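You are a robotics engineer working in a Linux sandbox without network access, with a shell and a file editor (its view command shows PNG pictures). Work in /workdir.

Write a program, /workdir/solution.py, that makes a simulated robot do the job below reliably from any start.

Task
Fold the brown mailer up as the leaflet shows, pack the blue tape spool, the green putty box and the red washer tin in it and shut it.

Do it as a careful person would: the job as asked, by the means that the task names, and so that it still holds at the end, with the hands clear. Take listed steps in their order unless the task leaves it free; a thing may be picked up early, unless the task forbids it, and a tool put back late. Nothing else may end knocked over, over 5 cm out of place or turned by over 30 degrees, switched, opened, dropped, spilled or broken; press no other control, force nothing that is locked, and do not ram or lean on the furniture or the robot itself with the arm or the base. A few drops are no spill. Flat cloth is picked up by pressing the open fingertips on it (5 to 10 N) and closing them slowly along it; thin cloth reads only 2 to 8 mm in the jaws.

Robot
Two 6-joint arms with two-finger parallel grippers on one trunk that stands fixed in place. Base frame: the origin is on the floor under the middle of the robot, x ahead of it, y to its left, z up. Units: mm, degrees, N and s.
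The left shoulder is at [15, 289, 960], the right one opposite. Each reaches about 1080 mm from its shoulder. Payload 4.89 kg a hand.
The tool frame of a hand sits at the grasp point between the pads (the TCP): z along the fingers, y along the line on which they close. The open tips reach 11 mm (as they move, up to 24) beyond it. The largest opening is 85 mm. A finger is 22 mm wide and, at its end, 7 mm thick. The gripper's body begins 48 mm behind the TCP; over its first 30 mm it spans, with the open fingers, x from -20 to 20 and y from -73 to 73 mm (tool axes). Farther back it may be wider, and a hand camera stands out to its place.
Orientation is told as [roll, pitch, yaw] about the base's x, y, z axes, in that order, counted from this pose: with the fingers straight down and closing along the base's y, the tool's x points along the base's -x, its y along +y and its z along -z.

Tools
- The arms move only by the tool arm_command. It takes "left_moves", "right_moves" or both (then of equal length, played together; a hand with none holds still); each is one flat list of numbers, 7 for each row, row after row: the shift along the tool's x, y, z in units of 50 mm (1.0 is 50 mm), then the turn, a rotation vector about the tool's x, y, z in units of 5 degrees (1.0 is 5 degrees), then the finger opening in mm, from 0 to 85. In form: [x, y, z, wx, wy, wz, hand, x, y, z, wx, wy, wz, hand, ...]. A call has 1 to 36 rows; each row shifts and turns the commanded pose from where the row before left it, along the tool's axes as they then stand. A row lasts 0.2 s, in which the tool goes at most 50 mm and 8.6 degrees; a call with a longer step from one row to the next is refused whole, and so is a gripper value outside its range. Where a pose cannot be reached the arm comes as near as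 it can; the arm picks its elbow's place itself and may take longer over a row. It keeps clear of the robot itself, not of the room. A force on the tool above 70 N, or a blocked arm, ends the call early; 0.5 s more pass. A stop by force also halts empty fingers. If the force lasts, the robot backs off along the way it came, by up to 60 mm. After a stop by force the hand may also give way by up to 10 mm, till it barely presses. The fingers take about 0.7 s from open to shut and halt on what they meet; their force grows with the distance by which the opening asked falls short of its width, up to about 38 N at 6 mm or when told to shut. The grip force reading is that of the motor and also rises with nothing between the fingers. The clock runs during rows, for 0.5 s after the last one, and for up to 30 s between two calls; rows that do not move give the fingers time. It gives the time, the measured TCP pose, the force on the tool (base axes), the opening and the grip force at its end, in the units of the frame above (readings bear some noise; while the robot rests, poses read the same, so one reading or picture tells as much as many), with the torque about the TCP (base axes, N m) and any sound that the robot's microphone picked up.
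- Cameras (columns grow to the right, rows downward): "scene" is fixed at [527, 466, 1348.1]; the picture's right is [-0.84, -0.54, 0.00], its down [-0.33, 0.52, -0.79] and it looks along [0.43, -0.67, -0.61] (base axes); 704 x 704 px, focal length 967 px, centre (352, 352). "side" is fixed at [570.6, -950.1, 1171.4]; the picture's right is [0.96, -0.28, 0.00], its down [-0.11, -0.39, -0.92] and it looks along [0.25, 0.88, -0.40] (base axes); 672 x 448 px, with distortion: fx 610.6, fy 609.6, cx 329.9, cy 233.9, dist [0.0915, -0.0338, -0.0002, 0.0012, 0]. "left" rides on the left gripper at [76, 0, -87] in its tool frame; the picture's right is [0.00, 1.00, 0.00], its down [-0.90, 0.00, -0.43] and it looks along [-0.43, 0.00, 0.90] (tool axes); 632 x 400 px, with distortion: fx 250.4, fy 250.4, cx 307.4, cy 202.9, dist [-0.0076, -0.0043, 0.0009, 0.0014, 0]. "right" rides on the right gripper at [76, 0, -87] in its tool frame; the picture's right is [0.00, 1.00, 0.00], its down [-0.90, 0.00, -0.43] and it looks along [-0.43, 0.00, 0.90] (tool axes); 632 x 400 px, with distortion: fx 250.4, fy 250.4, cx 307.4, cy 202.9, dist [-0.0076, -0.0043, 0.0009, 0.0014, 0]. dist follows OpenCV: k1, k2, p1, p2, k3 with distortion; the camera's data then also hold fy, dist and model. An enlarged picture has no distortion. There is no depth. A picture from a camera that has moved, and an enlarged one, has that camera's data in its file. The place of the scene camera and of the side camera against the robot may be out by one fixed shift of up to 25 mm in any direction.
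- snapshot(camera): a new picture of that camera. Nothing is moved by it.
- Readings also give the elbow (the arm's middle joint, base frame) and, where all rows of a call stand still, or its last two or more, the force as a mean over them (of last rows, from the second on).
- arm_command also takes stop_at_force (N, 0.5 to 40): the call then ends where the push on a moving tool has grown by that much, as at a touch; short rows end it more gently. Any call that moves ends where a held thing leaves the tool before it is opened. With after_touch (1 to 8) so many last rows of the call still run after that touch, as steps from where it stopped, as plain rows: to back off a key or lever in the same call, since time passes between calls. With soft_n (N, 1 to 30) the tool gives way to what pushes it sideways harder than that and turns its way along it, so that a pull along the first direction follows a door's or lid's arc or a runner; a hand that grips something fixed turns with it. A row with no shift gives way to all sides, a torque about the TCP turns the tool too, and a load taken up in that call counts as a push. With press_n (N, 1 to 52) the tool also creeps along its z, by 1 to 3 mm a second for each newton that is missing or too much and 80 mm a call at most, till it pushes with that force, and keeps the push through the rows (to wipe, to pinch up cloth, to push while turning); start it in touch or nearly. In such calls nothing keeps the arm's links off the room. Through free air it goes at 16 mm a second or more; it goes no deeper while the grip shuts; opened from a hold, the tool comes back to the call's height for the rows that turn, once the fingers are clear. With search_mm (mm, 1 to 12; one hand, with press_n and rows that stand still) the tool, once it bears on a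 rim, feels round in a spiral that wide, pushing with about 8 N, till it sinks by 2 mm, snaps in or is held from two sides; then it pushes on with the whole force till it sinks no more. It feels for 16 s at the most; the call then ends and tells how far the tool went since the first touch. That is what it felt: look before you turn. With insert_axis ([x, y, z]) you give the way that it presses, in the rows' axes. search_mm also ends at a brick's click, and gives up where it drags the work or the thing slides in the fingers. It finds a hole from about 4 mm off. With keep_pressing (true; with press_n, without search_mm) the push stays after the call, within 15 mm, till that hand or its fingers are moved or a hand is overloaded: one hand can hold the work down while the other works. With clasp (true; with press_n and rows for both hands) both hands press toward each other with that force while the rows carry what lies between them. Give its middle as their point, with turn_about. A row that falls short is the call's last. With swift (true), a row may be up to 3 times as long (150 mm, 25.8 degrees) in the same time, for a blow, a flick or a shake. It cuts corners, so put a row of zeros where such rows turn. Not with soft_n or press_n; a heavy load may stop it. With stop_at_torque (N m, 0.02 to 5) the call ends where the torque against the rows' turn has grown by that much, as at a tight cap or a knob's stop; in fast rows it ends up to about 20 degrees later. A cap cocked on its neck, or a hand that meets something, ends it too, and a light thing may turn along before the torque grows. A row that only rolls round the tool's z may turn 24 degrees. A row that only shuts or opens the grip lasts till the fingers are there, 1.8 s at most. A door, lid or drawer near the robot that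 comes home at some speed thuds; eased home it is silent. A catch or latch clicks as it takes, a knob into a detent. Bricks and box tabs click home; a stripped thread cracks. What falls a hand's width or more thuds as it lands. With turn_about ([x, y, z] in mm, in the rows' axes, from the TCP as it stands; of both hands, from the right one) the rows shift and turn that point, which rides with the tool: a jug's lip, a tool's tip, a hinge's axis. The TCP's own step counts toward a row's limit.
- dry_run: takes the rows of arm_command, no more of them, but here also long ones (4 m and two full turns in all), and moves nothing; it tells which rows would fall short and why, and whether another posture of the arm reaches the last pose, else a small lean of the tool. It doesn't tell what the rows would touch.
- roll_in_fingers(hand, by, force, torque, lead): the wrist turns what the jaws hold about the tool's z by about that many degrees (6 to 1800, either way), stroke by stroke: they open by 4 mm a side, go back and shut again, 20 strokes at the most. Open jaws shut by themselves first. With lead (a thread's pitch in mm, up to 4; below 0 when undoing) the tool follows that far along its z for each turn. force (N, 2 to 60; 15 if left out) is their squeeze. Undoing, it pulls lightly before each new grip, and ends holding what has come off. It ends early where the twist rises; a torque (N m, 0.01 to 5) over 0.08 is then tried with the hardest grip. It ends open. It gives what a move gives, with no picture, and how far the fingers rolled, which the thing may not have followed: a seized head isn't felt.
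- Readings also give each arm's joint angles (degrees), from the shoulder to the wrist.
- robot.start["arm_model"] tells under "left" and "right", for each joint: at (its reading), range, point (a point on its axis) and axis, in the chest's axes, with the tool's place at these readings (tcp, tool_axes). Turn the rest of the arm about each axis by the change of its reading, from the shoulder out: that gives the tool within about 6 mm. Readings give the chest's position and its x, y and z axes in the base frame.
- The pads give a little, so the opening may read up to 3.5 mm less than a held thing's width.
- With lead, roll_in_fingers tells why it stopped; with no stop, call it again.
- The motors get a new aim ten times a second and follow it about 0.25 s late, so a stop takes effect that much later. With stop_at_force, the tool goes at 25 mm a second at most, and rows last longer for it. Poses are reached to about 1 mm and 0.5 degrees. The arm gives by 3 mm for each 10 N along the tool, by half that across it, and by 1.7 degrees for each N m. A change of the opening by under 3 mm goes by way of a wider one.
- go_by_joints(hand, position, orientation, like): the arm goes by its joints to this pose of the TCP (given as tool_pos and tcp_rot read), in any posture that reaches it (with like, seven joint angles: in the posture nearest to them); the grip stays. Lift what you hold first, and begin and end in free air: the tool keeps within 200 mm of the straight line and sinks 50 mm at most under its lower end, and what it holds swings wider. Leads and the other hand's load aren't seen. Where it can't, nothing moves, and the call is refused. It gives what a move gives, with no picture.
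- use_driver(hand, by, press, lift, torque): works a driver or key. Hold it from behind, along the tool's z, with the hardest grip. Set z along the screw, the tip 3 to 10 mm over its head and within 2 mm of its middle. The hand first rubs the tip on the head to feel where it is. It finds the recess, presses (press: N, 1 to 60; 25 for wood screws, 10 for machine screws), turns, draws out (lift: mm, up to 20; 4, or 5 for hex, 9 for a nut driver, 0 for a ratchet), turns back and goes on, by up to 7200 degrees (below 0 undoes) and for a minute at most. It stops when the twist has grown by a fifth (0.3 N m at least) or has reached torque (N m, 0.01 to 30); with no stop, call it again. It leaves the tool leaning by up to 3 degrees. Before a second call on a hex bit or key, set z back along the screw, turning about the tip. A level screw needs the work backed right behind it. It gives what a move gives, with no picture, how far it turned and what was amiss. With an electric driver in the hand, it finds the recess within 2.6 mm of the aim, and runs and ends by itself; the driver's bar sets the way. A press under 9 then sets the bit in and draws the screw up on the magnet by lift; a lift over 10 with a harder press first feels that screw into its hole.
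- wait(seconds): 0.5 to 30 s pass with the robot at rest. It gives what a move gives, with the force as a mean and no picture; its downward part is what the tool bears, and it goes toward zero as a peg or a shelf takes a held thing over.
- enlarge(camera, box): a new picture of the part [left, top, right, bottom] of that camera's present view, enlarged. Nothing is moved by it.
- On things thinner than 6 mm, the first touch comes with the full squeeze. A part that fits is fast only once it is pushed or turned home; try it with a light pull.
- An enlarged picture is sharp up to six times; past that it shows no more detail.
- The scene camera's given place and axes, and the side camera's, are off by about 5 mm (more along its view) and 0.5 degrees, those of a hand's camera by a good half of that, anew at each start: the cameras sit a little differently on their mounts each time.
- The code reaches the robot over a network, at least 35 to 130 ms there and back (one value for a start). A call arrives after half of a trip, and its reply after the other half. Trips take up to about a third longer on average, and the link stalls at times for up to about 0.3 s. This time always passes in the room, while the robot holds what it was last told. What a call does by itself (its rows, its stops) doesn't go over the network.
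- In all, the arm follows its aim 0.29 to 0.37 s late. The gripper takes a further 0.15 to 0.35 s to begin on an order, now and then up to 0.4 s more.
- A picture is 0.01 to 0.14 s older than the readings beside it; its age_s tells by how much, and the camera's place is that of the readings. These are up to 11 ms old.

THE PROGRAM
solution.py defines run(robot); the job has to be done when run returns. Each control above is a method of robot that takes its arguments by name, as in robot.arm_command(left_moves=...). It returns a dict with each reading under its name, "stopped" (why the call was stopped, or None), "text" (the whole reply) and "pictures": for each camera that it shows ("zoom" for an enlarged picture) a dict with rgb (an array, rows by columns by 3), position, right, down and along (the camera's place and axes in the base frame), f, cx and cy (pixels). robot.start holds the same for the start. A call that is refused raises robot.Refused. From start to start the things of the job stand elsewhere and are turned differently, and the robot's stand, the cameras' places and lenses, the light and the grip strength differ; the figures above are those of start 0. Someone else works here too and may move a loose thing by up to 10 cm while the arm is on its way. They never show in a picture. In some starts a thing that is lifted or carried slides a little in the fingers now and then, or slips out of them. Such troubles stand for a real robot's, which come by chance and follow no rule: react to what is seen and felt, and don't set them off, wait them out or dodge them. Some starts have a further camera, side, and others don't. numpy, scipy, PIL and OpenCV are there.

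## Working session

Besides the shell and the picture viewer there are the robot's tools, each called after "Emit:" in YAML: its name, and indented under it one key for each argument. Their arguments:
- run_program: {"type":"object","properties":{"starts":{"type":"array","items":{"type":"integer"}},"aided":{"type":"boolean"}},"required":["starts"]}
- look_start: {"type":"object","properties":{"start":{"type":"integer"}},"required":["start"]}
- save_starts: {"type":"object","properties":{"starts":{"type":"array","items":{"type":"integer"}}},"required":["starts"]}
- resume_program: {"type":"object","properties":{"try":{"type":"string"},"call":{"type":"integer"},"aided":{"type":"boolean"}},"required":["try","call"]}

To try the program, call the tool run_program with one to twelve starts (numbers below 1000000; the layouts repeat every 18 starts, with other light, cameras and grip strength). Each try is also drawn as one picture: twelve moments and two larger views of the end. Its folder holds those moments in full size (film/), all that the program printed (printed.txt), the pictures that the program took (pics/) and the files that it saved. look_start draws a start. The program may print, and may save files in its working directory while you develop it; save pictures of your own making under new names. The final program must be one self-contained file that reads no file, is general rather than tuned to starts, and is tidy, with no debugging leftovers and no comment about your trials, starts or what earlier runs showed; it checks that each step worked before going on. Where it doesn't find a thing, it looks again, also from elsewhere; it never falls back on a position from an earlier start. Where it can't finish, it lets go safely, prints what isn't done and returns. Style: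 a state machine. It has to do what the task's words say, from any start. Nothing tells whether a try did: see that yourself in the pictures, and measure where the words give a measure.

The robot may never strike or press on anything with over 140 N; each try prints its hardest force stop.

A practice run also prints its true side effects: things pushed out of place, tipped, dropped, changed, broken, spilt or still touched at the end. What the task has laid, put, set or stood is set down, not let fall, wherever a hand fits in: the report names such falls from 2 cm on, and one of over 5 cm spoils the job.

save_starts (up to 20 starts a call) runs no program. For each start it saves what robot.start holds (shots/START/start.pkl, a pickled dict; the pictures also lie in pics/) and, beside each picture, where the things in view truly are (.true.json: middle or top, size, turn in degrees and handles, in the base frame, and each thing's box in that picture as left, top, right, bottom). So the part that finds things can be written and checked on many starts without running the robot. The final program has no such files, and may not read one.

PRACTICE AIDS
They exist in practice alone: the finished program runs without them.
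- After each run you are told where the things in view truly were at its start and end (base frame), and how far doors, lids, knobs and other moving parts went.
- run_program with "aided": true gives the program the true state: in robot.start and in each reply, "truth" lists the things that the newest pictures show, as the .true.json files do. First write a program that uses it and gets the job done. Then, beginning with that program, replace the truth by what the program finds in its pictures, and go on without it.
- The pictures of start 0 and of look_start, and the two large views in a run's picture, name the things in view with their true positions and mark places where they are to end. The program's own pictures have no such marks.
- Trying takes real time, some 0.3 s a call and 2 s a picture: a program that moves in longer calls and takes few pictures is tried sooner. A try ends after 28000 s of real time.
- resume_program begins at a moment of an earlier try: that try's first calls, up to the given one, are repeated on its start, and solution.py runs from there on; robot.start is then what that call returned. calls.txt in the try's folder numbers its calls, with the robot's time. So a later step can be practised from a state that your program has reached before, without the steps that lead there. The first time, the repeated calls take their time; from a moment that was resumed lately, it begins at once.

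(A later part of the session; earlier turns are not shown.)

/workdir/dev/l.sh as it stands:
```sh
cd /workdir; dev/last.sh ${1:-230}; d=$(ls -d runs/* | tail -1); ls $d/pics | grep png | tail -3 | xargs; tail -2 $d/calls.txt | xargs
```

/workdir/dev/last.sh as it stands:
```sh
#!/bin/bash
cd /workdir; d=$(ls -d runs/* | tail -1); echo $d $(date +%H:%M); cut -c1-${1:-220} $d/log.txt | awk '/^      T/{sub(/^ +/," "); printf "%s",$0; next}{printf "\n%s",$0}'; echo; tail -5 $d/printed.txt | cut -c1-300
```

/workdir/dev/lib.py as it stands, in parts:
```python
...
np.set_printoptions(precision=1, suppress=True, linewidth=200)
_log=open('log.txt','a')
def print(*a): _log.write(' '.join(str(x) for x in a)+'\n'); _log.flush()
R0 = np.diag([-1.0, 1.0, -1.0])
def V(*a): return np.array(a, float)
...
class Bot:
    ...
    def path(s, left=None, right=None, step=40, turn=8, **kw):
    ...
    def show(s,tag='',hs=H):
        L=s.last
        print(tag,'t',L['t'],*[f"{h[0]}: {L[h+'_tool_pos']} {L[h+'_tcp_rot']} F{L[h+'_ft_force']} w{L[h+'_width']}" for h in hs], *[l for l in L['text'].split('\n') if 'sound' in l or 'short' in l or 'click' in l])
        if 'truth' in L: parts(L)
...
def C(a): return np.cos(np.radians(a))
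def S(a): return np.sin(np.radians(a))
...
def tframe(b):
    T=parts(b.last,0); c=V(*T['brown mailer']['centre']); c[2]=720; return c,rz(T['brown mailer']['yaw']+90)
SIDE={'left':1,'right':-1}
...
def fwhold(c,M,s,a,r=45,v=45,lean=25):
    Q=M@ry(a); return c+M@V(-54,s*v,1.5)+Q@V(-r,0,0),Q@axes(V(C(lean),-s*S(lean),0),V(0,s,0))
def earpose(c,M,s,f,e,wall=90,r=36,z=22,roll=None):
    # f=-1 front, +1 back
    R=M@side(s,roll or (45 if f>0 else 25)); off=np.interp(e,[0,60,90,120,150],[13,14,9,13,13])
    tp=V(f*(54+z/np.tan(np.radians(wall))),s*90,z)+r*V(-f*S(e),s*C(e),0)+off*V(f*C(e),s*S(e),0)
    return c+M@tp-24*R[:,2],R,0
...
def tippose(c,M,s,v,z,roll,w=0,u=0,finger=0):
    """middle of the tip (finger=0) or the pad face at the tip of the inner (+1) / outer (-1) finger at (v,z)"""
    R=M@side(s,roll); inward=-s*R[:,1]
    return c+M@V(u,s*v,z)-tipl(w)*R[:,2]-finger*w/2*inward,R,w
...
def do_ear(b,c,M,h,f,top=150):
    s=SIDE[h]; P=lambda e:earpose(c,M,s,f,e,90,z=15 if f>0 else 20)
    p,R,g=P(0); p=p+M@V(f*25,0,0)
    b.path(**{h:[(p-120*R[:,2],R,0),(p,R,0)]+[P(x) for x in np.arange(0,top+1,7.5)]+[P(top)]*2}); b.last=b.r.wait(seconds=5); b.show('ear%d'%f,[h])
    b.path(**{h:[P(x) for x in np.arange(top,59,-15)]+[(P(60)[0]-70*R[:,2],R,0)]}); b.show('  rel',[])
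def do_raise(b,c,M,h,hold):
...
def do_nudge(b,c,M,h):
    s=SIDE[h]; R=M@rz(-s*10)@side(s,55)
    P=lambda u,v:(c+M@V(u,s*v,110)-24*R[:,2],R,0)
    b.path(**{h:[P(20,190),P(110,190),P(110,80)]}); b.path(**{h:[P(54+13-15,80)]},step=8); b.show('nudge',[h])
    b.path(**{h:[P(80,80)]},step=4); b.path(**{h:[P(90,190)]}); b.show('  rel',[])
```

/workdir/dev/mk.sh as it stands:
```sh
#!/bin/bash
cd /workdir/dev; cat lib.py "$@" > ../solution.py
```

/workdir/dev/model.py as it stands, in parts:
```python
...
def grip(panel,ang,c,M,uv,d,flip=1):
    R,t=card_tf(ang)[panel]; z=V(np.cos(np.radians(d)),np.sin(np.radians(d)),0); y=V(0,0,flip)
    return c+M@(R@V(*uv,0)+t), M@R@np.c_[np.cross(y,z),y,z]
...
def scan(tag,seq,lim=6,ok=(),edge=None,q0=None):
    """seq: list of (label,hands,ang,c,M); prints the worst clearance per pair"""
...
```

View /workdir/start0/pics/000_scene.png

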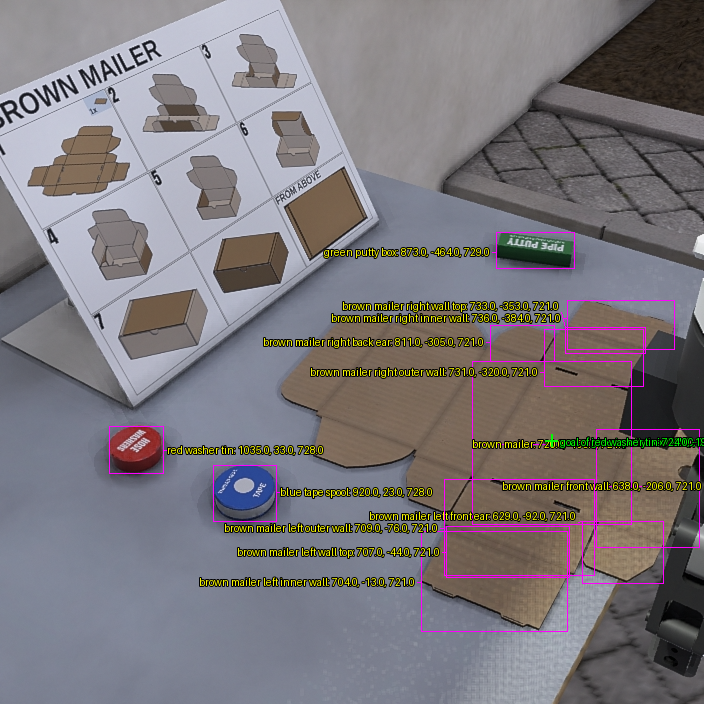

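View /workdir/runs/027_start0/film.png

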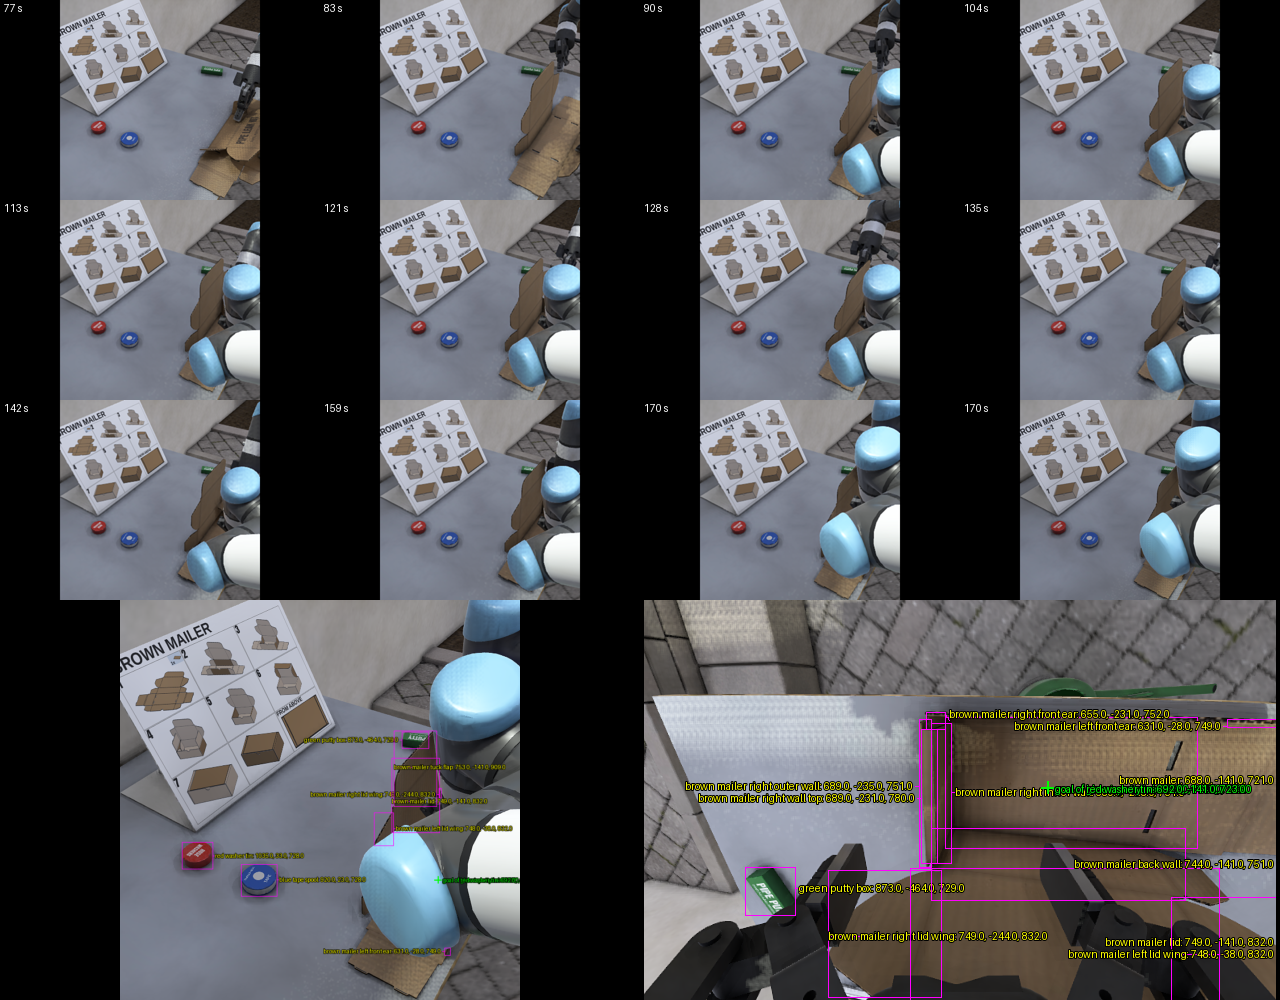

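```bash
cd /workdir; cat runs/026_start0/log.txt | cut -c1-260; cat runs/027_start0/log.txt | grep -v '^[a-z_]*:' | cut -c1-260 | tail -32; cat dev/t2.py; python3 dev/t2.py
```

```text
away t 80.7
      T [657.0, -169.0, 722.0] -90.0 0 bw=89 rbe=-16 rlw=1
45 t 83.1 l: [567.2, -123.4, 756.4] [48.2, -17.2, -108.2] F[0.4, -0.1, 1.7] w3.5
      T [657.0, -166.0, 722.0] -90.0 0 bw=85 fw=44 lbe=-18 rbe=-16 rlw=1
85 t 85.3 l: [598.0, -122.7, 771.4] [5.9, -24.6, -92.5] F[-0.5, -0.6, 2.7] w3.5
      T [657.0, -166.0, 722.0] -90.0 0 bw=84 fw=84 lbe=-18 rlw=1
105 t 87.6 l: [615.6, -123.8, 770.0] [-16.0, -23.9, -83.3] F[-0.1, 0.6, 2.6] w2.8
      T [657.0, -166.0, 722.0] -90.0 0 bw=84 fw=104 lbe=-18
91 t 89.9 l: [604.3, -123.2, 771.9] [-0.8, -24.9, -89.5] F[-0.5, 0.3, 2.8] w2.8
      T [658.0, -166.0, 722.0] -90.0 0 bw=84 fw=91 lbe=-18 rlw=1
ear-1 t 103.8 r: [661.1, -241.4, 759.0] [25.2, 0.1, 0.2] F[1.4, 0.4, 0.4] w0.2
      T [687.0, -165.0, 721.0] -90.0 0 bw=84 fw=90 rbe=-16 rfe=153 rlw=1
  rel t 106.5
      T [688.0, -166.0, 722.0] -90.0 0 bw=84 fw=90 rbe=-16 rfe=90 rlw=1
ear1 t 119.0 r: [712.9, -247.0, 750.1] [45.2, 0.0, 0.3] F[0.2, -0.1, -0.9] w0.2
      T [688.0, -165.0, 722.0] -90.0 0 bw=85 fw=90 rbe=148 rfe=90 rlw=1
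  rel t 121.5
      T [687.0, -166.0, 721.0] -90.0 0 bw=84 fw=90 rbe=86 rfe=90 rlw=1
nudge t 126.1 r: [742.3, -266.9, 842.4] [55.0, -0.1, 10.0] F[2.4, -0.8, 1.0] w0.2
      T [686.0, -166.0, 722.0] -90.0 1 bw=93 fw=92 l=8 rbe=86 rfe=90 rlw=1
  rel t 130.3
      T [687.0, -166.0, 722.0] -90.0 0 bw=89 fw=90 lbe=-18 l=1 rfe=90 rlw=1
rolled t 134.5 l: [634.1, -109.9, 780.3] [-0.8, -35.2, -89.7] F[0.7, -1.6, 4.1] w3.5
      T [688.0, -159.0, 736.0] -90.0 7 bw=87 fw=90 lbe=-18 low=3 lwt=4 l=1 rfe=90
level t 137.0 r: [687.0, -383.3, 753.8] [50.1, 0.0, 0.1] F[0.2, 0.2, -1.1] w0.2
      T [688.0, -161.0, 724.0] -90.0 1 bw=87 fw=90 lwt=1 l=1 rbe=86 rfe=90 riw=7 row=13 rwt=8
up t 140.0 r: [687.4, -282.5, 834.1] [30.2, 0.0, 0.2] F[-0.5, -1.3, 0.6] w0.2
      T [688.0, -162.0, 723.0] -90.0 1 bw=87 fw=90 l=1 rbe=88 rfe=90 riw=5 rlw=1 row=83 rwt=5
open t 141.3 r: [687.7, -296.1, 822.1] [30.3, -0.1, 0.2] F[0.2, -1.6, -0.6] w45.9
      T [688.0, -162.0, 723.0] -90.0 1 bw=87 fw=90 lwt=1 rbe=89 rfe=90 riw=4 rlw=1 row=87 rwt=4
90 t 144.6 r: [687.6, -247.8, 793.4] [22.7, -0.1, 0.1] F[0.3, -1.2, 2.0] w46.5
      T [688.0, -162.0, 723.0] -90.0 1 bw=86 fw=90 l=1 rbe=90 rfe=90 riw=11 rlw=1 row=90 rwt=77
120 t 146.3 r: [687.9, -246.5, 778.9] [15.3, -0.1, 0.1] F[0.1, 0.1, 2.7] w46.5
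      T [688.0, -162.0, 723.0] -90.0 1 bw=86 fw=90 l=1 rbe=90 rfe=90 riw=17 rlw=1 row=90 rwt=99
40 t 147.9 r: [687.9, -244.5, 769.7] [8.2, 0.0, 0.1] F[0.6, 1.7, 1.3] w40.9
      T [688.0, -162.0, 723.0] -90.0 1 bw=86 fw=90 l=1 rbe=90 rfe=90 riw=37 rlw=1 row=90 rwt=99
32 t 149.6 r: [687.5, -243.5, 763.5] [-0.1, 0.0, 0.1] F[0.5, 1.4, 0.4] w32.1
      T [688.0, -162.0, 723.0] -90.0 1 bw=86 fw=90 l=1 rbe=90 rfe=90 riw=53 rlw=1 row=90 rwt=99
24 t 151.3 r: [687.5, -245.4, 760.9] [0.4, 0.0, 0.1] F[-2.6, 6.0, 7.3] w25.2
      T [688.0, -163.0, 723.0] -90.0 1 bw=86 fw=90 l=1 rbe=90 rfe=90 riw=60 rlw=1 row=90 rwt=99
18 t 152.8 r: [688.0, -248.3, 761.3] [1.0, -0.1, 0.1] F[-3.1, 6.9, 11.5] w21.6
      T [688.0, -163.0, 722.0] -90.0 0 bw=86 fw=90 l=1 rbe=89 rfe=89 riw=75 rlw=1 row=89 rwt=89
14 t 154.3 r: [687.9, -250.3, 761.9] [1.0, -0.2, 0.1] F[-1.7, 7.6, 12.2] w17.9
      T [688.0, -164.0, 722.0] -90.0 0 bw=86 fw=90 l=1 rbe=89 rfe=89 riw=92 rlw=1 row=89 rwt=78
10.5 t 155.8 r: [688.1, -253.6, 761.4] [0.3, -0.2, 0.0] F[-1.3, 1.2, 13.0] w9.0
      T [688.0, -163.0, 722.0] -90.0 0 bw=86 fw=90 l=1 rbe=90 rfe=90 riw=109 rlw=1 row=90 rwt=71
off t 159.4 r: [687.0, -253.5, 755.7] [0.3, -0.2, -0.1] F[1.2, -0.2, -0.3] w30.2
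      T [688.0, -162.0, 722.0] -90.0 1 bw=86 fw=90 l=1 rbe=90 rfe=90 riw=100 rlw=1 row=90 rwt=79
1, 0.42, 1.81]
left_joint angles: [26.4, 49.5, 0.0, 83.1, 144.1, 66.9, -61.2]
right_mean force: [0.19, -0.23, 0.04]
right_joint angles: [2.9, 39.6, 0.0, 98.2, 138.0, 89.9, 2.9]
chest position: [-0.0, -0.2, 960.2]
chest axes: [[1.0, 0.0, 0.0], [0.0, 1.0, 0.0], [0.0, 0.0, 1.0]] ['stopped', 'text', 't', 'left_tool_pos', 'left_tcp_rot', 'left_ft_force', 'left_mean force', 'left_moment', 'left_width', 'left_grasp_force', 'left_joint angles', 'left_elbow', 'right_tool_pos', 
above t 158.1 r: [688.9, -250.8, 819.2] [-0.2, 0.1, 0.0] F[0.7, -0.2, 0.8] w0.1
      T [687.0, -163.0, 722.0] -90.0 0 bw=86 fw=90 rbe=90 rfe=90 riw=100 rlw=1 row=90 rwt=79
62 t 159.4 r: [689.4, -251.6, 806.4] [-0.2, 0.1, 0.0] F[0.5, 0.2, 0.1] w0.1
      T [687.0, -163.0, 722.0] -90.0 0 bw=86 fw=90 rbe=90 rfe=90 riw=100 rlw=1 row=90 rwt=79
HEARD heard: click, click
59 t 160.3 r: [689.5, -251.0, 805.6] [-0.2, 0.0, 0.0] F[0.0, -0.9, 2.3] w0.1 heard: click, click
      T [687.0, -163.0, 722.0] -90.0 0 bw=86 fw=90 rbe=90 rfe=90 riw=98 rlw=1 row=90 rwt=81
 1303.9]|right joints allow a turn about the tool's z of: [170.0, -170.0]|chest position: [-0.1, -0.2, 960.2]|chest axes: [[1.0, 0.0, 0.0001], [0.0, 1.0, 0.0], [-0.0001, 0.0, 1.0]]|heard: click, click
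56 t 161.2 r: [689.5, -250.8, 805.4] [-0.2, 0.0, 0.0] F[-3.6, 0.2, 11.6] w0.1
      T [687.0, -163.0, 722.0] -90.0 0 bw=86 fw=90 rbe=90 rfe=90 riw=98 rlw=1 row=90 rwt=81
03.7, -398.7, 1303.9]|right joints allow a turn about the tool's z of: [170.0, -170.0]|chest position: [-0.3, -0.1, 960.2]|chest axes: [[1.0, 0.0, 0.0003], [0.0, 1.0, -0.0001], [-0.0003, 0.0001, 1.0]]
53 t 162.0 r: [689.5, -250.7, 804.5] [-0.2, 0.0, 0.0] F[-4.7, 0.2, 16.2] w0.1
      T [687.0, -163.0, 722.0] -90.0 0 bw=86 fw=90 rbe=90 rfe=90 riw=93 rlw=1 row=90 rwt=88
06.5, -397.8, 1307.5]|right joints allow a turn about the tool's z of: [170.0, -170.0]|chest position: [-0.4, -0.1, 960.2]|chest axes: [[1.0, 0.0, 0.0005], [0.0, 1.0, -0.0001], [-0.0005, 0.0001, 1.0]]
off t 163.1 r: [690.3, -250.7, 845.1] [-0.2, 0.1, 0.0] F[0.1, 0.8, 0.1] w0.1
      T [687.0, -163.0, 722.0] -90.0 0 bw=86 fw=90 rbe=89 rfe=90 riw=92 rlw=1 row=90 rwt=88
free t 170.4
      T [688.0, -141.0, 721.0] -90.0 0 bw=86 rbe=89 rfe=90 riw=92 rlw=1 row=90 rwt=88
import json,glob,sys
sys.path.insert(0,'/workdir/dev')
from model import *
ims=[]
for k in range(18):
    T={}
    for f in glob.glob(f'/workdir/shots/{k}/pics/*.true.json'):
        d=json.load(open(f))
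        for t in (d if isinstance(d,list) else d['things']): T[t['name']]=t
    if k==0: print([ (n,{a:b for a,b in t.items() if a!='box'}) for n,t in T.items() if 'mailer' not in n][:4])
    S=0.28; im=np.full((230,330,3),255,np.uint8)
    pr=lambda P:np.int32(np.c_[(520-P[:,1])*S,(1320-P[:,0])*S])
    for x in (600,800,1000,1200): cv2.polylines(im,[pr(np.array([[x,600],[x,-700]]))],0,(220,220,220))
    for y in (-400,-200,0,200,400): cv2.polylines(im,[pr(np.array([[400,y],[1400,y]]))],0,(220,220,220) if y else (150,150,150))
    m=T['brown mailer']; c=V(*m['centre']); M=rz(m['yaw']+90)
    for n,(a,b,cc,P) in CARD.items(): cv2.polylines(im,[pr(np.c_[np.array(P),np.zeros(len(P))]@M.T+c)],1,(40,90,150))
    for n,t in T.items():
        if 'mailer' in n: continue
        s=t.get('size',[20,20,20]); 
        if 'centre' not in t or t['centre'][2]<700: continue
        Q=np.array([[1,1,0],[1,-1,0],[-1,-1,0],[-1,1,0]])*V(s[0]/2,s[1]/2,0)@rz(t['yaw']).T+V(*t['centre'])
        col={'blue tape spool':(255,0,0),'red washer tin':(0,0,255),'green putty box':(0,160,0)}.get(n)
        if col: cv2.fillPoly(im,[pr(Q)],col)
        else: cv2.polylines(im,[pr(Q)],1,(90,90,90))
    cv2.putText(im,str(k),(3,15),0,0.5,(0,0,0)); cv2.rectangle(im,(0,0),(329,229),(0,0,0)); ims.append(im)
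ims+= [ims[0]*0+255]*2
cv2.imwrite('/workdir/m.png',np.vstack([np.hstack(ims[i:i+4]) for i in range(0,20,4)]))
[('blue tape spool', {'name': 'blue tape spool', 'centre': [920.0, 23.0, 728.0], 'size': [52.0, 52.0, 16.0], 'yaw': -78.0, 'tilt': 0, 'foot_top_z': [720.0, 736.0]}), ('green putty box', {'name': 'green putty box', 'centre': [873.0, -464.0, 729.0], 'size': [85.0, 30.0, 18.0], 'yaw': 18.0, 'tilt': 0, 'foot_top_z': [720.0, 738.0]}), ('red washer tin', {'name': 'red washer tin', 'centre': [1035.0, 33.0, 728.0], 'size': [46.0, 46.0, 16.0], 'yaw': 89.0, 'tilt': 0, 'foot_top_z': [720.0, 736.0]}), ('yellow screen', {'name': 'yellow screen', 'centre': [787.0, 305.0, 741.0], 'size': [16.0, 16.0, 26.0], 'yaw': -90.0, 'tilt': 0, 'foot_top_z': [728.0, 754.0]})]
```

View /workdir/m.png

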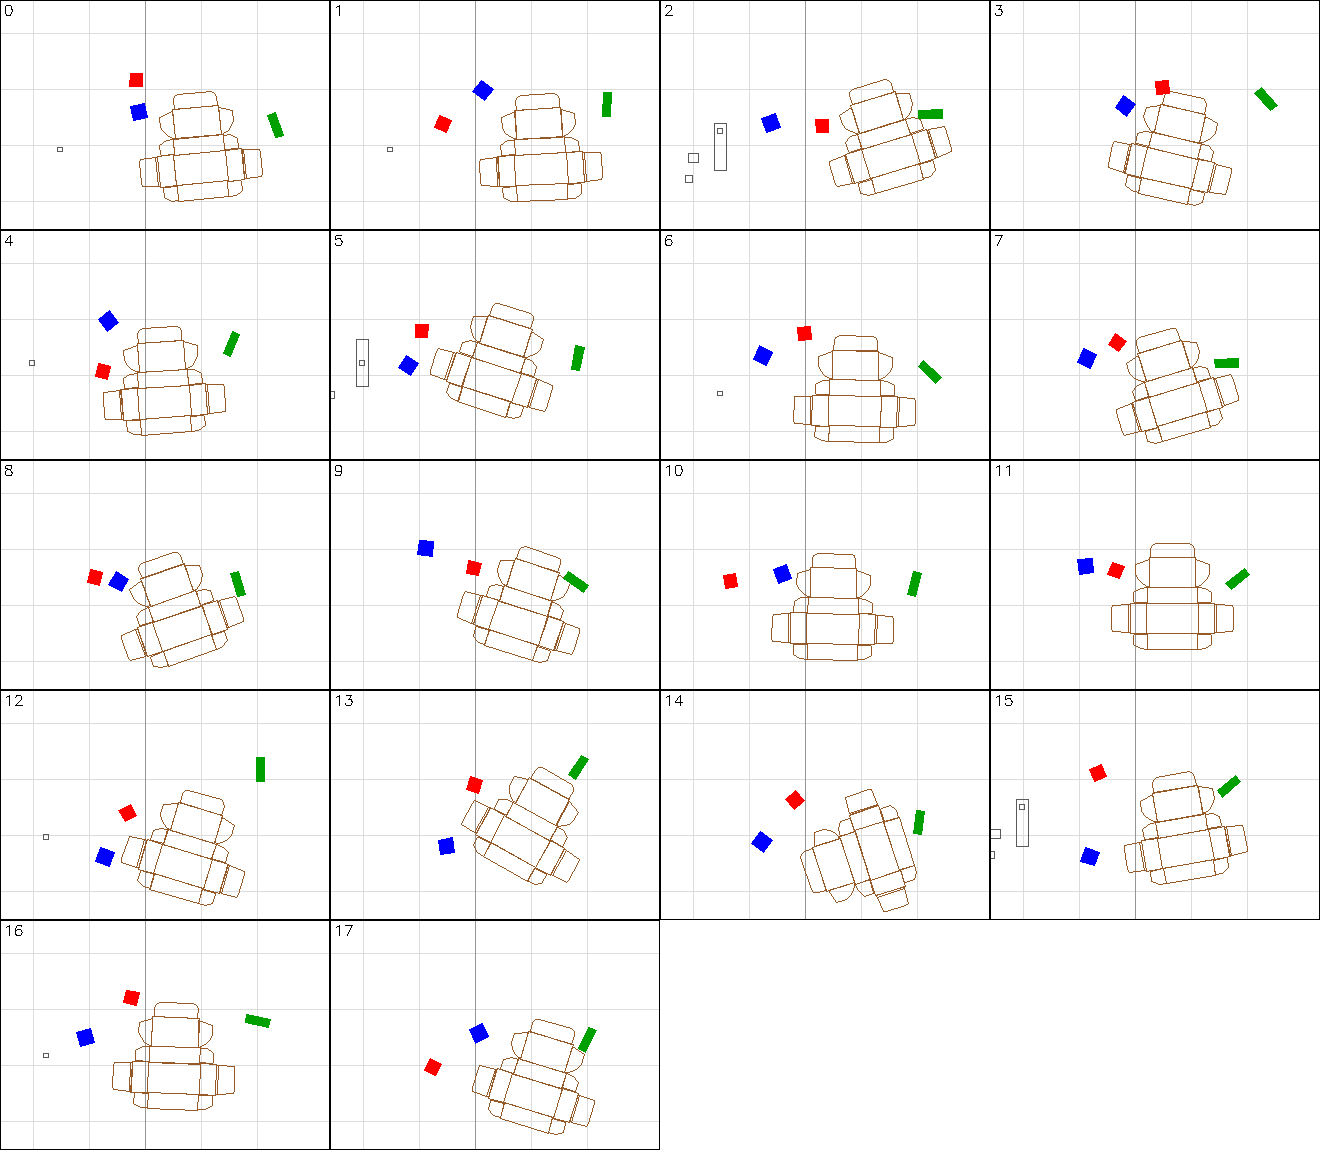

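```bash
cd /workdir/dev; cat > t4.py <<'E'
from model import *
import builtins
src=open('lib.py').read().replace("_log=open('log.txt','a')","").replace("def print(*a)","def print_(*a)")
exec(src)
M=np.eye(3)
for cx in (630,688,740):
  for cy in (-220,-165,-110):
    c=V(cx,cy,720); ang=dict(fw=91,bw=86,rfe=90,rbe=88)
    L=fwhold(c,M,1,91,50)+(3,)
    seq=[]
    for up in (80,40,0):
        p,R=fwhold(c,M,-1,91,50); seq.append((up,{'left':L,'right':(p-up*R[:,2],R,24)},ang,c,M))
    scan(f'{cx} {cy} handover',seq,ok=('pad+/fw','pad-/fw'))
c=V(688,-165,720)
Rr=fwhold(c,M,-1,91,50)+(3,)
seq=[(e,{'right':Rr,'left':earpose(c,M,1,-1,e,z=15 if 0 else 20)},dict(fw=91,bw=86,rfe=90,rbe=88,lfe=e),c,M) for e in range(0,151,15)]
scan('lfe',seq,ok=('pad+/fw','pad-/fw','/lfe'))
seq=[(e,{'right':Rr,'left':earpose(c,M,1,1,e,z=15)},dict(fw=91,bw=86,rfe=90,rbe=88,lfe=90,lbe=e),c,M) for e in range(0,151,15)]
scan('lbe',seq,ok=('pad+/fw','pad-/fw','/lbe'))
E
python3 t4.py
```

```text
630 -220 handover margin {'l': 62, 'r': 43} q5 {'l': 68, 'r': 65} 
630 -165 handover margin {'l': 66, 'r': 45} q5 {'l': 67, 'r': 65} 
630 -110 handover margin {'l': 65, 'r': 47} q5 {'l': 66, 'r': 64} 
688 -220 handover margin {'l': 58, 'r': 53} q5 {'l': 68, 'r': 65} 
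688 -165 handover margin {'l': 62, 'r': 54} q5 {'l': 67, 'r': 65} 
688 -110 handover margin {'l': 65, 'r': 57} q5 {'l': 66, 'r': 64} 
740 -220 handover margin {'l': 53, 'r': 62} q5 {'l': 67, 'r': 65} 
740 -165 handover margin {'l': 57, 'r': 64} q5 {'l': 67, 'r': 65} 
740 -110 handover margin {'l': 61, 'r': 66} q5 {'l': 66, 'r': 64} 
lfe margin {'r': 54, 'l': 61} q5 {'r': 65, 'l': 66} 
lbe margin {'r': 54, 'l': 53} q5 {'r': 65, 'l': 46} l.box/llw:-4@150 l.pad+/low:5@0 l.spr-/lfe:6@135 l.pad+/base:6@120
```

```bash
cd /workdir/dev; cat >> lib.py <<'E'

def do_wall(b,c,M,h):
    s=SIDE[h]; T=lambda v,z,roll,w=0,f=0:tippose(c,M,s,v,z,roll,w,0,f); W=46
    def two(a): r=38; return T(92-r*S(a)+9*C(a),59.5+r*C(a)+np.interp(a,[0,70],[0,4]),np.interp(a,[0,60,120],[30,30,15]),W,1)
    b.path(**{h:[two(0)]*3+[two(x) for x in np.arange(0,121,7.5)]}); b.show('over',[h])
    for v,z,roll,w in ((58,32,8,40),(62,24,0,36),(68,20,0,30),(75,18,0,24),(81,18,0,17),(85,18,0,10.5)):
        b.path(**{h:[T(v,z,roll,w,1)]},step=5); b.show(w,[h])
    b.path(**{h:[T(90,18,0,30),T(90,18,0,30),T(90,75,0,30),T(88,75,0,0),T(88,75,0,0)]}); b.show('above',[h])
    b.path(**{h:[T(88,53,0)]},step=5); b.show('press',[h]); b.path(**{h:[T(88,75,0)]}); b.show('off',[h])
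def letgo(b,h,w=24,d=70):
    p,R=b.cmd[h]; b.path(**{h:[(None,None,w),(None,None,w),(p-d*R[:,2],R,w)]})
def wallhold(c,M,s,w=0,z=25): return tippose(c,M,s,90,z,0,10)[:2]+(w,)
E
cat > e18.py <<'E'
def main(robot):
    b=Bot(robot); c,M=tframe(b)
    p,R=fwhold(c,M,-1,90.5,50)
    b.path(right=[(b.cmd['right'][0]+V(0,0,60),None,24),(p-80*R[:,2],R,24),(p,R,24),(p,R,0),(p,R,0)]); b.show('both')
    letgo(b,'left'); b.show('handed'); c,M=tframe(b); h='left'
    do_ear(b,c,M,h,-1,152); do_ear(b,c,M,h,1,156); do_nudge(b,c,M,h)
    do_raise(b,c,M,h,lambda c,M:fwhold(c,M,-1,90.5,50)+(0,)); c,M=tframe(b); do_wall(b,c,M,h)
    b.path(left=[wallhold(c,M,1,30,80),wallhold(c,M,1,30),wallhold(c,M,1),wallhold(c,M,1)]); b.show('both')
    letgo(b,'right'); c,M=tframe(b); h='right'; b.show('handed')
    do_raise(b,c,M,h,lambda c,M:wallhold(c,M,1)); c,M=tframe(b); do_wall(b,c,M,h)
    letgo(b,'left',30); b.show('free')
    robot.snapshot(camera='right'); robot.snapshot(camera='left')
E
./mk.sh e18.py
```

```text
(no output)
```

Emit:
resume_program:
  try: "runs/027_start0"
  call: 45
  aided: true

```text
start 0: the program ran to its end; ended at 236 s after 49 calls; force stops 0; side effects: none; picture: runs/028_start0/film.png
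truly, at the start (base frame, mm): brown mailer middle [720.0, -198.0, 721.0], turned -85.0 degrees; blue tape spool middle [920.0, 23.0, 728.0], turned -78.0 degrees; brown mailer inside top [724.0, -198.0, 723.0], turned -85.0 degrees; green putty box middle [873.0, -464.0, 729.0], turned 18.0 degrees; red washer tin middle [1035.0, 33.0, 728.0], turned 89.0 degrees; brown mailer right front ear middle [648.0, -319.0, 721.0], turned to -0.0 degrees (shut 90.0, open 0.0); brown mailer right inner wall middle [736.0, -384.0, 721.0], turned to 0.0 degrees (shut 90.0, open 0.0); brown mailer right wall top middle [733.0, -353.0, 721.0], turned to 0.0 degrees (shut 90.0, open 0.0); brown mailer right outer wall middle [731.0, -320.0, 721.0], turned to -0.0 degrees (shut 90.0, open 0.0); brown mailer left inner wall middle [704.0, -13.0, 721.0], turned to 0.0 degrees (shut 90.0, open 0.0); brown mailer front wall middle [638.0, -206.0, 721.0], turned to -0.0 degrees (shut 90.0, open 0.0); brown mailer left front ear middle [629.0, -92.0, 721.0], turned to -0.0 degrees (shut 90.0, open 0.0); brown mailer left wall top middle [707.0, -44.0, 721.0], turned to 0.0 degrees (shut 90.0, open 0.0); brown mailer left outer wall middle [709.0, -76.0, 721.0], turned to -0.0 degrees (shut 90.0, open 0.0); brown mailer right back ear middle [811.0, -305.0, 721.0], turned to 0.0 degrees (shut 90.0, open 0.0); yellow screen middle [787.0, 305.0, 741.0], turned -90.0 degrees
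truly, at the end (base frame, mm): brown mailer middle [685.0, -168.0, 721.0], turned -90.0 degrees; blue tape spool middle [920.0, 23.0, 728.0], turned -78.0 degrees; brown mailer inside top [689.0, -168.0, 723.0], turned -90.0 degrees; green putty box middle [873.0, -464.0, 729.0], turned 18.0 degrees; red washer tin middle [1035.0, 33.0, 728.0], turned 89.0 degrees; brown mailer right wall top middle [685.0, -258.0, 781.0], turned to 69.6 degrees (shut 90.0, open 0.0); brown mailer left lid wing middle [744.0, -64.0, 832.0], turned to 0.2 degrees (shut 90.0, open 0.0); brown mailer left wall top middle [685.0, -77.0, 780.0], turned to 87.4 degrees (shut 90.0, open 0.0); brown mailer right lid wing middle [744.0, -271.0, 832.0], turned to 1.2 degrees (shut 90.0, open 0.0); brown mailer right inner wall middle [685.0, -254.0, 753.0], turned to 108.8 degrees (shut 90.0, open 0.0); brown mailer right outer wall middle [685.0, -261.0, 751.0], turned to 89.8 degrees (shut 90.0, open 0.0); brown mailer right front ear middle [654.0, -258.0, 750.0], turned to 89.5 degrees (shut 90.0, open 0.0); brown mailer right back ear middle [717.0, -258.0, 751.0], turned to 89.5 degrees (shut 90.0, open 0.0); brown mailer left inner wall middle [685.0, -81.0, 751.0], turned to 91.9 degrees (shut 90.0, open 0.0); brown mailer left outer wall middle [685.0, -74.0, 751.0], turned to 89.5 degrees (shut 90.0, open 0.0); brown mailer left back ear middle [717.0, -77.0, 751.0], turned to 89.4 degrees (shut 90.0, open 0.0)
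truly, parts that move: brown mailer right front ear turns from 90 (shut) to 0 (open) degrees: -0 at the start, -0 to 153.3 on the way, 89.5 at the end; brown mailer right inner wall turns from 90 (shut) to 0 (open) degrees: 0 at the start, 0 to 109.1 on the way, 108.8 at the end; brown mailer right wall top turns from 90 (shut) to 0 (open) degrees: 0 at the start, 0 to 99.2 on the way, 69.6 at the end; brown mailer right outer wall turns from 90 (shut) to 0 (open) degrees: -0 at the start, -0 to 90.4 on the way, 89.8 at the end; brown mailer left inner wall turns from 90 (shut) to 0 (open) degrees: 0 at the start, 0 to 99.1 on the way, 91.9 at the end; brown mailer front wall turns from 90 (shut) to 0 (open) degrees: -0 at the start, -0.2 to 104.4 on the way, 89.1 at the end; brown mailer left front ear turns from 90 (shut) to 0 (open) degrees: -0 at the start, -0 to 151.1 on the way, 89.5 at the end; brown mailer left wall top turns from 90 (shut) to 0 (open) degrees: 0 at the start, 0 to 99.2 on the way, 87.4 at the end
```

```bash
cd /workdir; dev/l.sh 170
```

```text
runs/028_start0 20:46

both t 126.5 l: [633.2, -123.8, 771.8] [-0.6, -25.0, -89.9] F[-1.7, 0.2, 3.1] w3.0 r: [632.8, -213.9, 772.3] [0.3, -24.9, 89.8] F[2.6, -0.9, 0.2] w3.5 T [687.0, -167.0, 722.0] -90.0 0 bw=84 fw=90 lbe=-18 rbe=87 rfe=90
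handed t 129.2 l: [634.9, -94.2, 836.0] [-0.9, -25.1, -89.7] F[-0.5, 0.0, -1.0] w24.1 r: [632.2, -214.2, 772.4] [0.2, -25.1, 90.1] F[0.5, -0.5, 0.8] w2.5 T [686.0, -166.0, 722.0] -90.0 0 bw=84 fw=90 rbe=87 rfe=90 rlw=1
ear-1 t 143.9 l: [661.1, -92.0, 761.1] [-25.2, 0.3, 0.1] F[-0.1, 1.1, 0.8] w0.2 T [686.0, -166.0, 722.0] -90.0 0 bw=84 fw=90 lbe=-18 lfe=151 rbe=87 rfe=90
  rel t 146.4 T [686.0, -166.0, 722.0] -90.0 0 bw=84 fw=90 lbe=-18 lfe=89 rbe=87 rfe=90
ear1 t 158.9 l: [713.2, -86.3, 750.5] [-45.1, 0.4, 0.0] F[0.0, 0.5, 0.1] w0.2 T [686.0, -167.0, 722.0] -90.0 0 bw=81 fw=90 lbe=150 lfe=89 rbe=87 rfe=90
  rel t 161.4 T [686.0, -166.0, 722.0] -90.0 0 bw=81 fw=90 lbe=88 lfe=89 rbe=87 rfe=90
nudge t 166.1 l: [743.1, -65.8, 842.2] [-55.0, 0.2, -9.8] F[1.9, 0.2, 0.6] w0.2 T [685.0, -166.0, 722.0] -89.0 0 bw=93 fw=90 lbe=88 lfe=89 l=7 rbe=87 rfe=90 rlw=1
  rel t 169.5 T [686.0, -166.0, 722.0] -90.0 0 bw=89 fw=90 lfe=89 l=1 rbe=87 rfe=90 rlw=1
rolled t 172.8 r: [631.5, -226.3, 781.3] [0.2, -35.8, 90.1] F[0.1, 0.7, 1.8] w3.2 T [685.0, -170.0, 740.0] -90.0 11 bw=88 fw=89 lfe=89 l=1 rbe=87 rfe=90 rlw=1 row=11
level t 175.6 l: [686.4, 50.6, 753.5] [-50.2, 0.5, 0.1] F[0.0, 1.8, -0.3] w0.2 T [686.0, -167.0, 722.0] -90.0 1 bw=87 fw=89 lbe=88 lfe=89 liw=6 low=13 lwt=7 rbe=87 rfe=90
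up t 178.4 l: [687.0, -50.0, 836.6] [-30.3, 0.3, 0.0] F[0.0, 0.9, -0.2] w0.2 T [686.0, -167.0, 722.0] -90.0 0 bw=87 fw=90 lbe=89 lfe=89 liw=5 low=83 lwt=6 rbe=87 rfe=90
over t 183.1 l: [686.7, -84.2, 779.1] [-15.4, 0.4, 0.0] F[-0.8, -0.1, 2.7] w46.9 T [685.0, -167.0, 722.0] -90.0 0 bw=87 fw=90 lbe=90 lfe=90 liw=15 low=90 lwt=99 rbe=87 rfe=90
40 t 184.2 l: [687.0, -86.6, 771.0] [-8.3, 0.5, 0.0] F[0.3, -1.2, 2.6] w39.9 T [685.0, -167.0, 722.0] -90.0 0 bw=87 fw=90 lbe=90 lfe=90 liw=34 low=90 lwt=99 rbe=87 rfe=90
36 t 185.7 l: [685.3, -87.3, 765.2] [-0.4, 0.4, 0.2] F[-1.0, -1.1, 1.0] w36.4 T [685.0, -166.0, 722.0] -90.0 0 bw=87 fw=90 lbe=90 lfe=90 liw=46 low=90 lwt=99 rbe=87 rfe=90
30 t 187.4 l: [685.3, -85.4, 761.7] [-0.2, 0.5, 0.1] F[0.0, -1.9, 0.2] w30.1 T [685.0, -166.0, 722.0] -90.0 1 bw=87 fw=90 lbe=90 lfe=90 liw=55 low=90 lwt=98 rbe=87 rfe=90
24 t 188.2 l: [685.9, -82.4, 762.0] [-0.5, 0.3, 0.1] F[-0.6, -5.1, 3.3] w23.7 T [685.0, -166.0, 722.0] -90.0 0 bw=87 fw=90 lbe=89 lfe=89 liw=63 low=89 lwt=98 rbe=87 rfe=90
17 t 189.9 l: [685.6, -78.8, 763.4] [-0.8, 0.2, 0.1] F[-1.9, -4.9, 4.7] w17.8 T [685.0, -165.0, 722.0] -90.0 0 bw=87 fw=90 lbe=89 lfe=89 liw=88 low=89 lwt=80 rbe=87 rfe=90
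HEARD heard: click, click
(left the tool) stopped in row 1 (left hand): the held thing left the tool; the commanded pose is now the measured one
10.5 t 193.0 l: [686.2, -76.6, 762.3] [-0.1, 0.1, 0.0] F[-0.4, -1.5, -0.2] w10.6 T [685.0, -167.0, 722.0] -90.0 1 bw=86 fw=89 lbe=90 lfe=90 liw=98 low=90 lwt=81 rbe=87 rfe=90
above t 196.1 l: [684.9, -78.6, 818.7] [-0.1, 0.1, 0.0] F[0.9, -0.4, -0.7] w0.0 T [685.0, -167.0, 722.0] -90.0 1 fw=89 lbe=89 lfe=90 liw=98 low=90 lwt=81 rbe=87 rfe=90
press t 197.7 l: [685.4, -79.5, 804.6] [-0.1, 0.0, 0.0] F[-4.3, 2.1, 14.6] w0.0 T [685.0, -167.0, 722.0] -90.0 0 fw=90 lbe=90 lfe=90 liw=92 low=90 lwt=87 rbe=87 rfe=90
off t 198.6 l: [684.5, -80.0, 818.8] [-0.1, 0.1, 0.0] F[0.4, -0.4, -1.3] w0.0 T [685.0, -167.0, 722.0] -90.0 1 fw=90 lbe=89 lfe=90 liw=92 low=90 lwt=87 rbe=87 rfe=90
both t 201.3 l: [685.6, -76.7, 769.6] [0.0, 0.1, 0.0] F[0.2, 0.2, -0.2] w9.6 r: [631.2, -214.9, 773.1] [0.3, -25.1, 89.8] F[-0.3, 0.4, 0.6] w3.1 T [685.0, -167.0, 722.0] -90.0 1 bw=86 fw=90 lbe=90 lfe=90 liw=93 low=90 lwt=88 rbe=87 rfe=90
handed t 203.2 l: [685.6, -76.9, 769.6] [0.0, 0.1, 0.0] F[-0.4, 0.0, 0.0] w9.6 r: [630.8, -245.3, 836.4] [0.2, -25.1, 89.7] F[0.3, -0.4, -0.8] w23.7 T [685.0, -167.0, 722.0] -90.0 1 bw=86 fw=89 lbe=90 lfe=90 liw=93 low=90 lwt=88 rbe=87 rfe=90 rlw=1
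rolled t 208.4 l: [684.3, -67.9, 769.0] [-10.7, -0.1, 0.0] F[0.2, 0.0, 0.8] w9.6 T [684.0, -165.0, 739.0] -90.0 11 bw=86 fw=89 lbe=89 lfe=90 liw=93 low=90 lwt=88
level t 210.9 r: [683.8, -385.2, 756.4] [50.0, -0.3, -0.1] F[0.3, -0.1, -1.5] w0.1 T [685.0, -168.0, 723.0] -90.0 1 bw=86 fw=89 lbe=90 lfe=90 liw=93 low=90 lwt=88 riw=6 row=12 rwt=7
up t 213.8 r: [684.5, -285.7, 839.5] [30.0, -0.2, -0.2] F[0.2, -1.0, -0.7] w0.1 T [684.0, -167.0, 722.0] -90.0 0 lbe=90 lfe=90 liw=93 low=90 lwt=88 rfe=90 riw=6 rlw=1 row=82 rwt=7
over t 218.5 r: [683.2, -253.0, 781.2] [15.4, -0.3, 0.1] F[0.3, -0.4, 2.7] w46.5 T [685.0, -168.0, 722.0] -90.0 0 lbe=90 lfe=90 liw=93 low=90 lwt=88 rbe=90 rfe=90 riw=14 rlw=1 row=90 rwt=99
40 t 220.3 r: [683.4, -251.6, 773.0] [8.1, -0.2, 0.1] F[1.3, 0.6, 1.9] w40.5 T [685.0, -168.0, 722.0] -90.0 0 lbe=90 lfe=90 liw=93 low=90 lwt=88 rbe=90 rfe=90 riw=35 rlw=1 row=90 rwt=99
36 t 221.7 r: [683.1, -250.4, 768.1] [0.2, -0.1, 0.1] F[-1.3, 1.8, 1.7] w37.0 T [685.0, -168.0, 722.0] -90.0 0 lbe=89 lfe=90 liw=93 low=90 lwt=88 rbe=90 rfe=90 riw=48 row=90 rwt=99
30 t 223.2 r: [683.4, -253.3, 765.0] [0.3, -0.1, 0.1] F[-0.4, 2.2, 1.9] w30.1 T [685.0, -168.0, 722.0] -90.0 0 lbe=89 lfe=90 liw=93 low=90 lwt=88 rbe=90 rfe=90 riw=58 row=90 rwt=99
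24 t 224.7 r: [683.5, -254.9, 764.7] [0.4, -0.4, 0.2] F[-1.6, 5.9, 4.5] w25.3 T [685.0, -169.0, 722.0] -90.0 0 lbe=89 lfe=90 liw=93 low=90 lwt=88 rbe=89 rfe=89 riw=63 row=89 rwt=98
17 t 226.2 r: [683.2, -256.5, 765.5] [0.8, -0.2, 0.0] F[-0.7, 9.4, 5.8] w20.3 T [685.0, -171.0, 722.0] -90.0 0 lbe=89 lfe=90 liw=93 low=90 lwt=88 rbe=89 rfe=89 riw=75 row=89 rwt=89
10.5 t 227.5 r: [683.2, -258.4, 766.9] [0.8, -0.2, 0.1] F[-1.8, 7.3, 8.3] w14.8 T [685.0, -170.0, 722.0] -90.0 0 lbe=89 lfe=90 liw=93 low=90 lwt=88 rbe=89 rfe=89 riw=98 row=89 rwt=74
above t 231.5 r: [681.7, -257.8, 821.0] [0.1, -0.2, 0.0] F[-0.6, -0.8, -0.4] w0.0 T [685.0, -168.0, 722.0] -90.0 0 lbe=90 lfe=90 liw=93 low=90 lwt=88 rbe=90 rfe=90 riw=109 rlw=1 row=90 rwt=70
press t 233.1 r: [682.7, -258.3, 806.0] [0.0, -0.2, 0.1] F[-6.3, -2.3, 17.9] w0.0 T [685.0, -167.0, 722.0] -90.0 0 lbe=90 lfe=90 liw=93 low=90 lwt=88 rbe=90 rfe=90 riw=109 rlw=1 row=90 rwt=70
off t 234.0 r: [683.2, -257.3, 819.5] [0.1, -0.2, 0.0] F[-0.5, 0.2, 0.4] w0.0 T [685.0, -168.0, 722.0] -90.0 0 lbe=90 lfe=90 liw=93 low=90 lwt=88 rbe=90 rfe=90 riw=109 rlw=1 row=90 rwt=70
free t 236.1 l: [685.9, -77.0, 840.5] [0.0, -0.1, 0.1] F[-0.1, 0.6, 0.2] w30.5 r: [683.1, -257.3, 819.6] [0.1, -0.2, 0.0] F[0.4, 0.0, 0.9] w0.0 T [685.0, -168.0, 721.0] -90.0 0 lbe=89 liw=92 low=90 lwt=87 rbe=90 rfe=90 riw=109 rlw=1 row=90 rwt=70
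125_right.png 126_left.png
93 236.2 s snapshot 94 236.3 s snapshot
```

```bash
cd /workdir; grep -n "21[3-9]\.\|22[0-9]\." runs/028_start0/calls.txt | xargs; cd dev; cat > e19.py <<'E'
def main(robot):
    b=Bot(robot); c,M=tframe(b); h='right'; s=-1; b.grip['right']=46
    T=lambda v,z,roll,w=0,f=0:tippose(c,M,s,v,z,roll,w,0,f)
    for v,z,roll,w in ((58,32,8,40),(62,24,0,36),(68,18,0,30),(72,16,0,26),(77,17,0,21),(81,19,0,16),(85,20,0,11),(87,20,0,6)):
        b.path(**{h:[T(v,z,roll,w,1)]},step=5); b.show(w,[h])
    b.last=robot.wait(seconds=1); b.show('w',[h])
    b.path(**{h:[T(87,16,0,6,1)]},step=5); b.show('down',[h])
    b.path(**{h:[T(90,18,0,30),T(90,18,0,30),T(90,75,0,30),T(88,75,0,0),T(88,75,0,0)]}); b.show('above',[h])
    b.path(**{h:[T(88,53,0)]},step=5); b.show('press',[h]); b.path(**{h:[T(88,75,0)]}); b.show('off',[h])
E
./mk.sh e19.py
```

```text
81:81 213.8 s arm_command 82:82 218.5 s arm_command 83:83 220.3 s arm_command 84:84 221.7 s arm_command 85:85 223.2 s arm_command 86:86 224.7 s arm_command 87:87 226.2 s arm_command 88:88 227.5 s arm_command
```

Emit:
resume_program:
  try: "runs/028_start0"
  call: 82
  aided: true

```text
start 0: the program ran to its end; ended at 242 s after 13 calls; force stops 0; side effects: kit box left side is still touched; kit box left inner is still touched; picture: runs/029_start0/film.png
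truly, at the start (base frame, mm): brown mailer middle [720.0, -198.0, 721.0], turned -85.0 degrees; blue tape spool middle [920.0, 23.0, 728.0], turned -78.0 degrees; brown mailer inside top [724.0, -198.0, 723.0], turned -85.0 degrees; green putty box middle [873.0, -464.0, 729.0], turned 18.0 degrees; red washer tin middle [1035.0, 33.0, 728.0], turned 89.0 degrees; brown mailer right front ear middle [648.0, -319.0, 721.0], turned to -0.0 degrees (shut 90.0, open 0.0); brown mailer right inner wall middle [736.0, -384.0, 721.0], turned to 0.0 degrees (shut 90.0, open 0.0); brown mailer right wall top middle [733.0, -353.0, 721.0], turned to 0.0 degrees (shut 90.0, open 0.0); brown mailer right outer wall middle [731.0, -320.0, 721.0], turned to -0.0 degrees (shut 90.0, open 0.0); brown mailer left inner wall middle [704.0, -13.0, 721.0], turned to 0.0 degrees (shut 90.0, open 0.0); brown mailer front wall middle [638.0, -206.0, 721.0], turned to -0.0 degrees (shut 90.0, open 0.0); brown mailer left front ear middle [629.0, -92.0, 721.0], turned to -0.0 degrees (shut 90.0, open 0.0); brown mailer left wall top middle [707.0, -44.0, 721.0], turned to 0.0 degrees (shut 90.0, open 0.0); brown mailer left outer wall middle [709.0, -76.0, 721.0], turned to -0.0 degrees (shut 90.0, open 0.0); brown mailer right back ear middle [811.0, -305.0, 721.0], turned to 0.0 degrees (shut 90.0, open 0.0); yellow screen middle [787.0, 305.0, 741.0], turned -90.0 degrees
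truly, at the end (base frame, mm): brown mailer middle [685.0, -167.0, 722.0], turned -90.0 degrees; blue tape spool middle [920.0, 23.0, 728.0], turned -78.0 degrees; brown mailer inside top [689.0, -167.0, 723.0], turned -90.0 degrees; green putty box middle [873.0, -464.0, 729.0], turned 18.0 degrees; red washer tin middle [1035.0, 33.0, 728.0], turned 89.0 degrees; brown mailer left wall top middle [685.0, -78.0, 780.0], turned to 84.0 degrees (shut 90.0, open 0.0); brown mailer left inner wall middle [685.0, -81.0, 752.0], turned to 96.5 degrees (shut 90.0, open 0.0); brown mailer left outer wall middle [685.0, -74.0, 751.0], turned to 89.9 degrees (shut 90.0, open 0.0); brown mailer left front ear middle [654.0, -77.0, 750.0], turned to 89.5 degrees (shut 90.0, open 0.0); brown mailer right wall top middle [686.0, -258.0, 780.0], turned to 91.9 degrees (shut 90.0, open 0.0); brown mailer left back ear middle [717.0, -77.0, 751.0], turned to 89.5 degrees (shut 90.0, open 0.0); brown mailer right lid wing middle [746.0, -270.0, 832.0], turned to 1.2 degrees (shut 90.0, open 0.0); brown mailer right inner wall middle [686.0, -254.0, 751.0], turned to 87.4 degrees (shut 90.0, open 0.0); brown mailer right outer wall middle [686.0, -261.0, 751.0], turned to 89.5 degrees (shut 90.0, open 0.0); brown mailer right front ear middle [655.0, -258.0, 750.0], turned to 89.5 degrees (shut 90.0, open 0.0); brown mailer right back ear middle [718.0, -258.0, 751.0], turned to 89.4 degrees (shut 90.0, open 0.0)
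truly, parts that move: brown mailer right front ear turns from 90 (shut) to 0 (open) degrees: -0 at the start, -0 to 90 on the way, 89.5 at the end; brown mailer right inner wall turns from 90 (shut) to 0 (open) degrees: 0 at the start, 0 to 99.3 on the way, 87.4 at the end; brown mailer right wall top turns from 90 (shut) to 0 (open) degrees: 0 at the start, 0 to 98.9 on the way, 91.9 at the end; brown mailer right outer wall turns from 90 (shut) to 0 (open) degrees: -0 at the start, -0 to 90.4 on the way, 89.5 at the end; brown mailer left inner wall turns from 90 (shut) to 0 (open) degrees: 0 at the start, 0 to 99.9 on the way, 96.5 at the end; brown mailer front wall turns from 90 (shut) to 0 (open) degrees: -0 at the start, -0 to 90.5 on the way, 89.2 at the end; brown mailer left front ear turns from 90 (shut) to 0 (open) degrees: -0 at the start, -0 to 152.7 on the way, 89.5 at the end; brown mailer left wall top turns from 90 (shut) to 0 (open) degrees: 0 at the start, 0 to 99.1 on the way, 84 at the end
```

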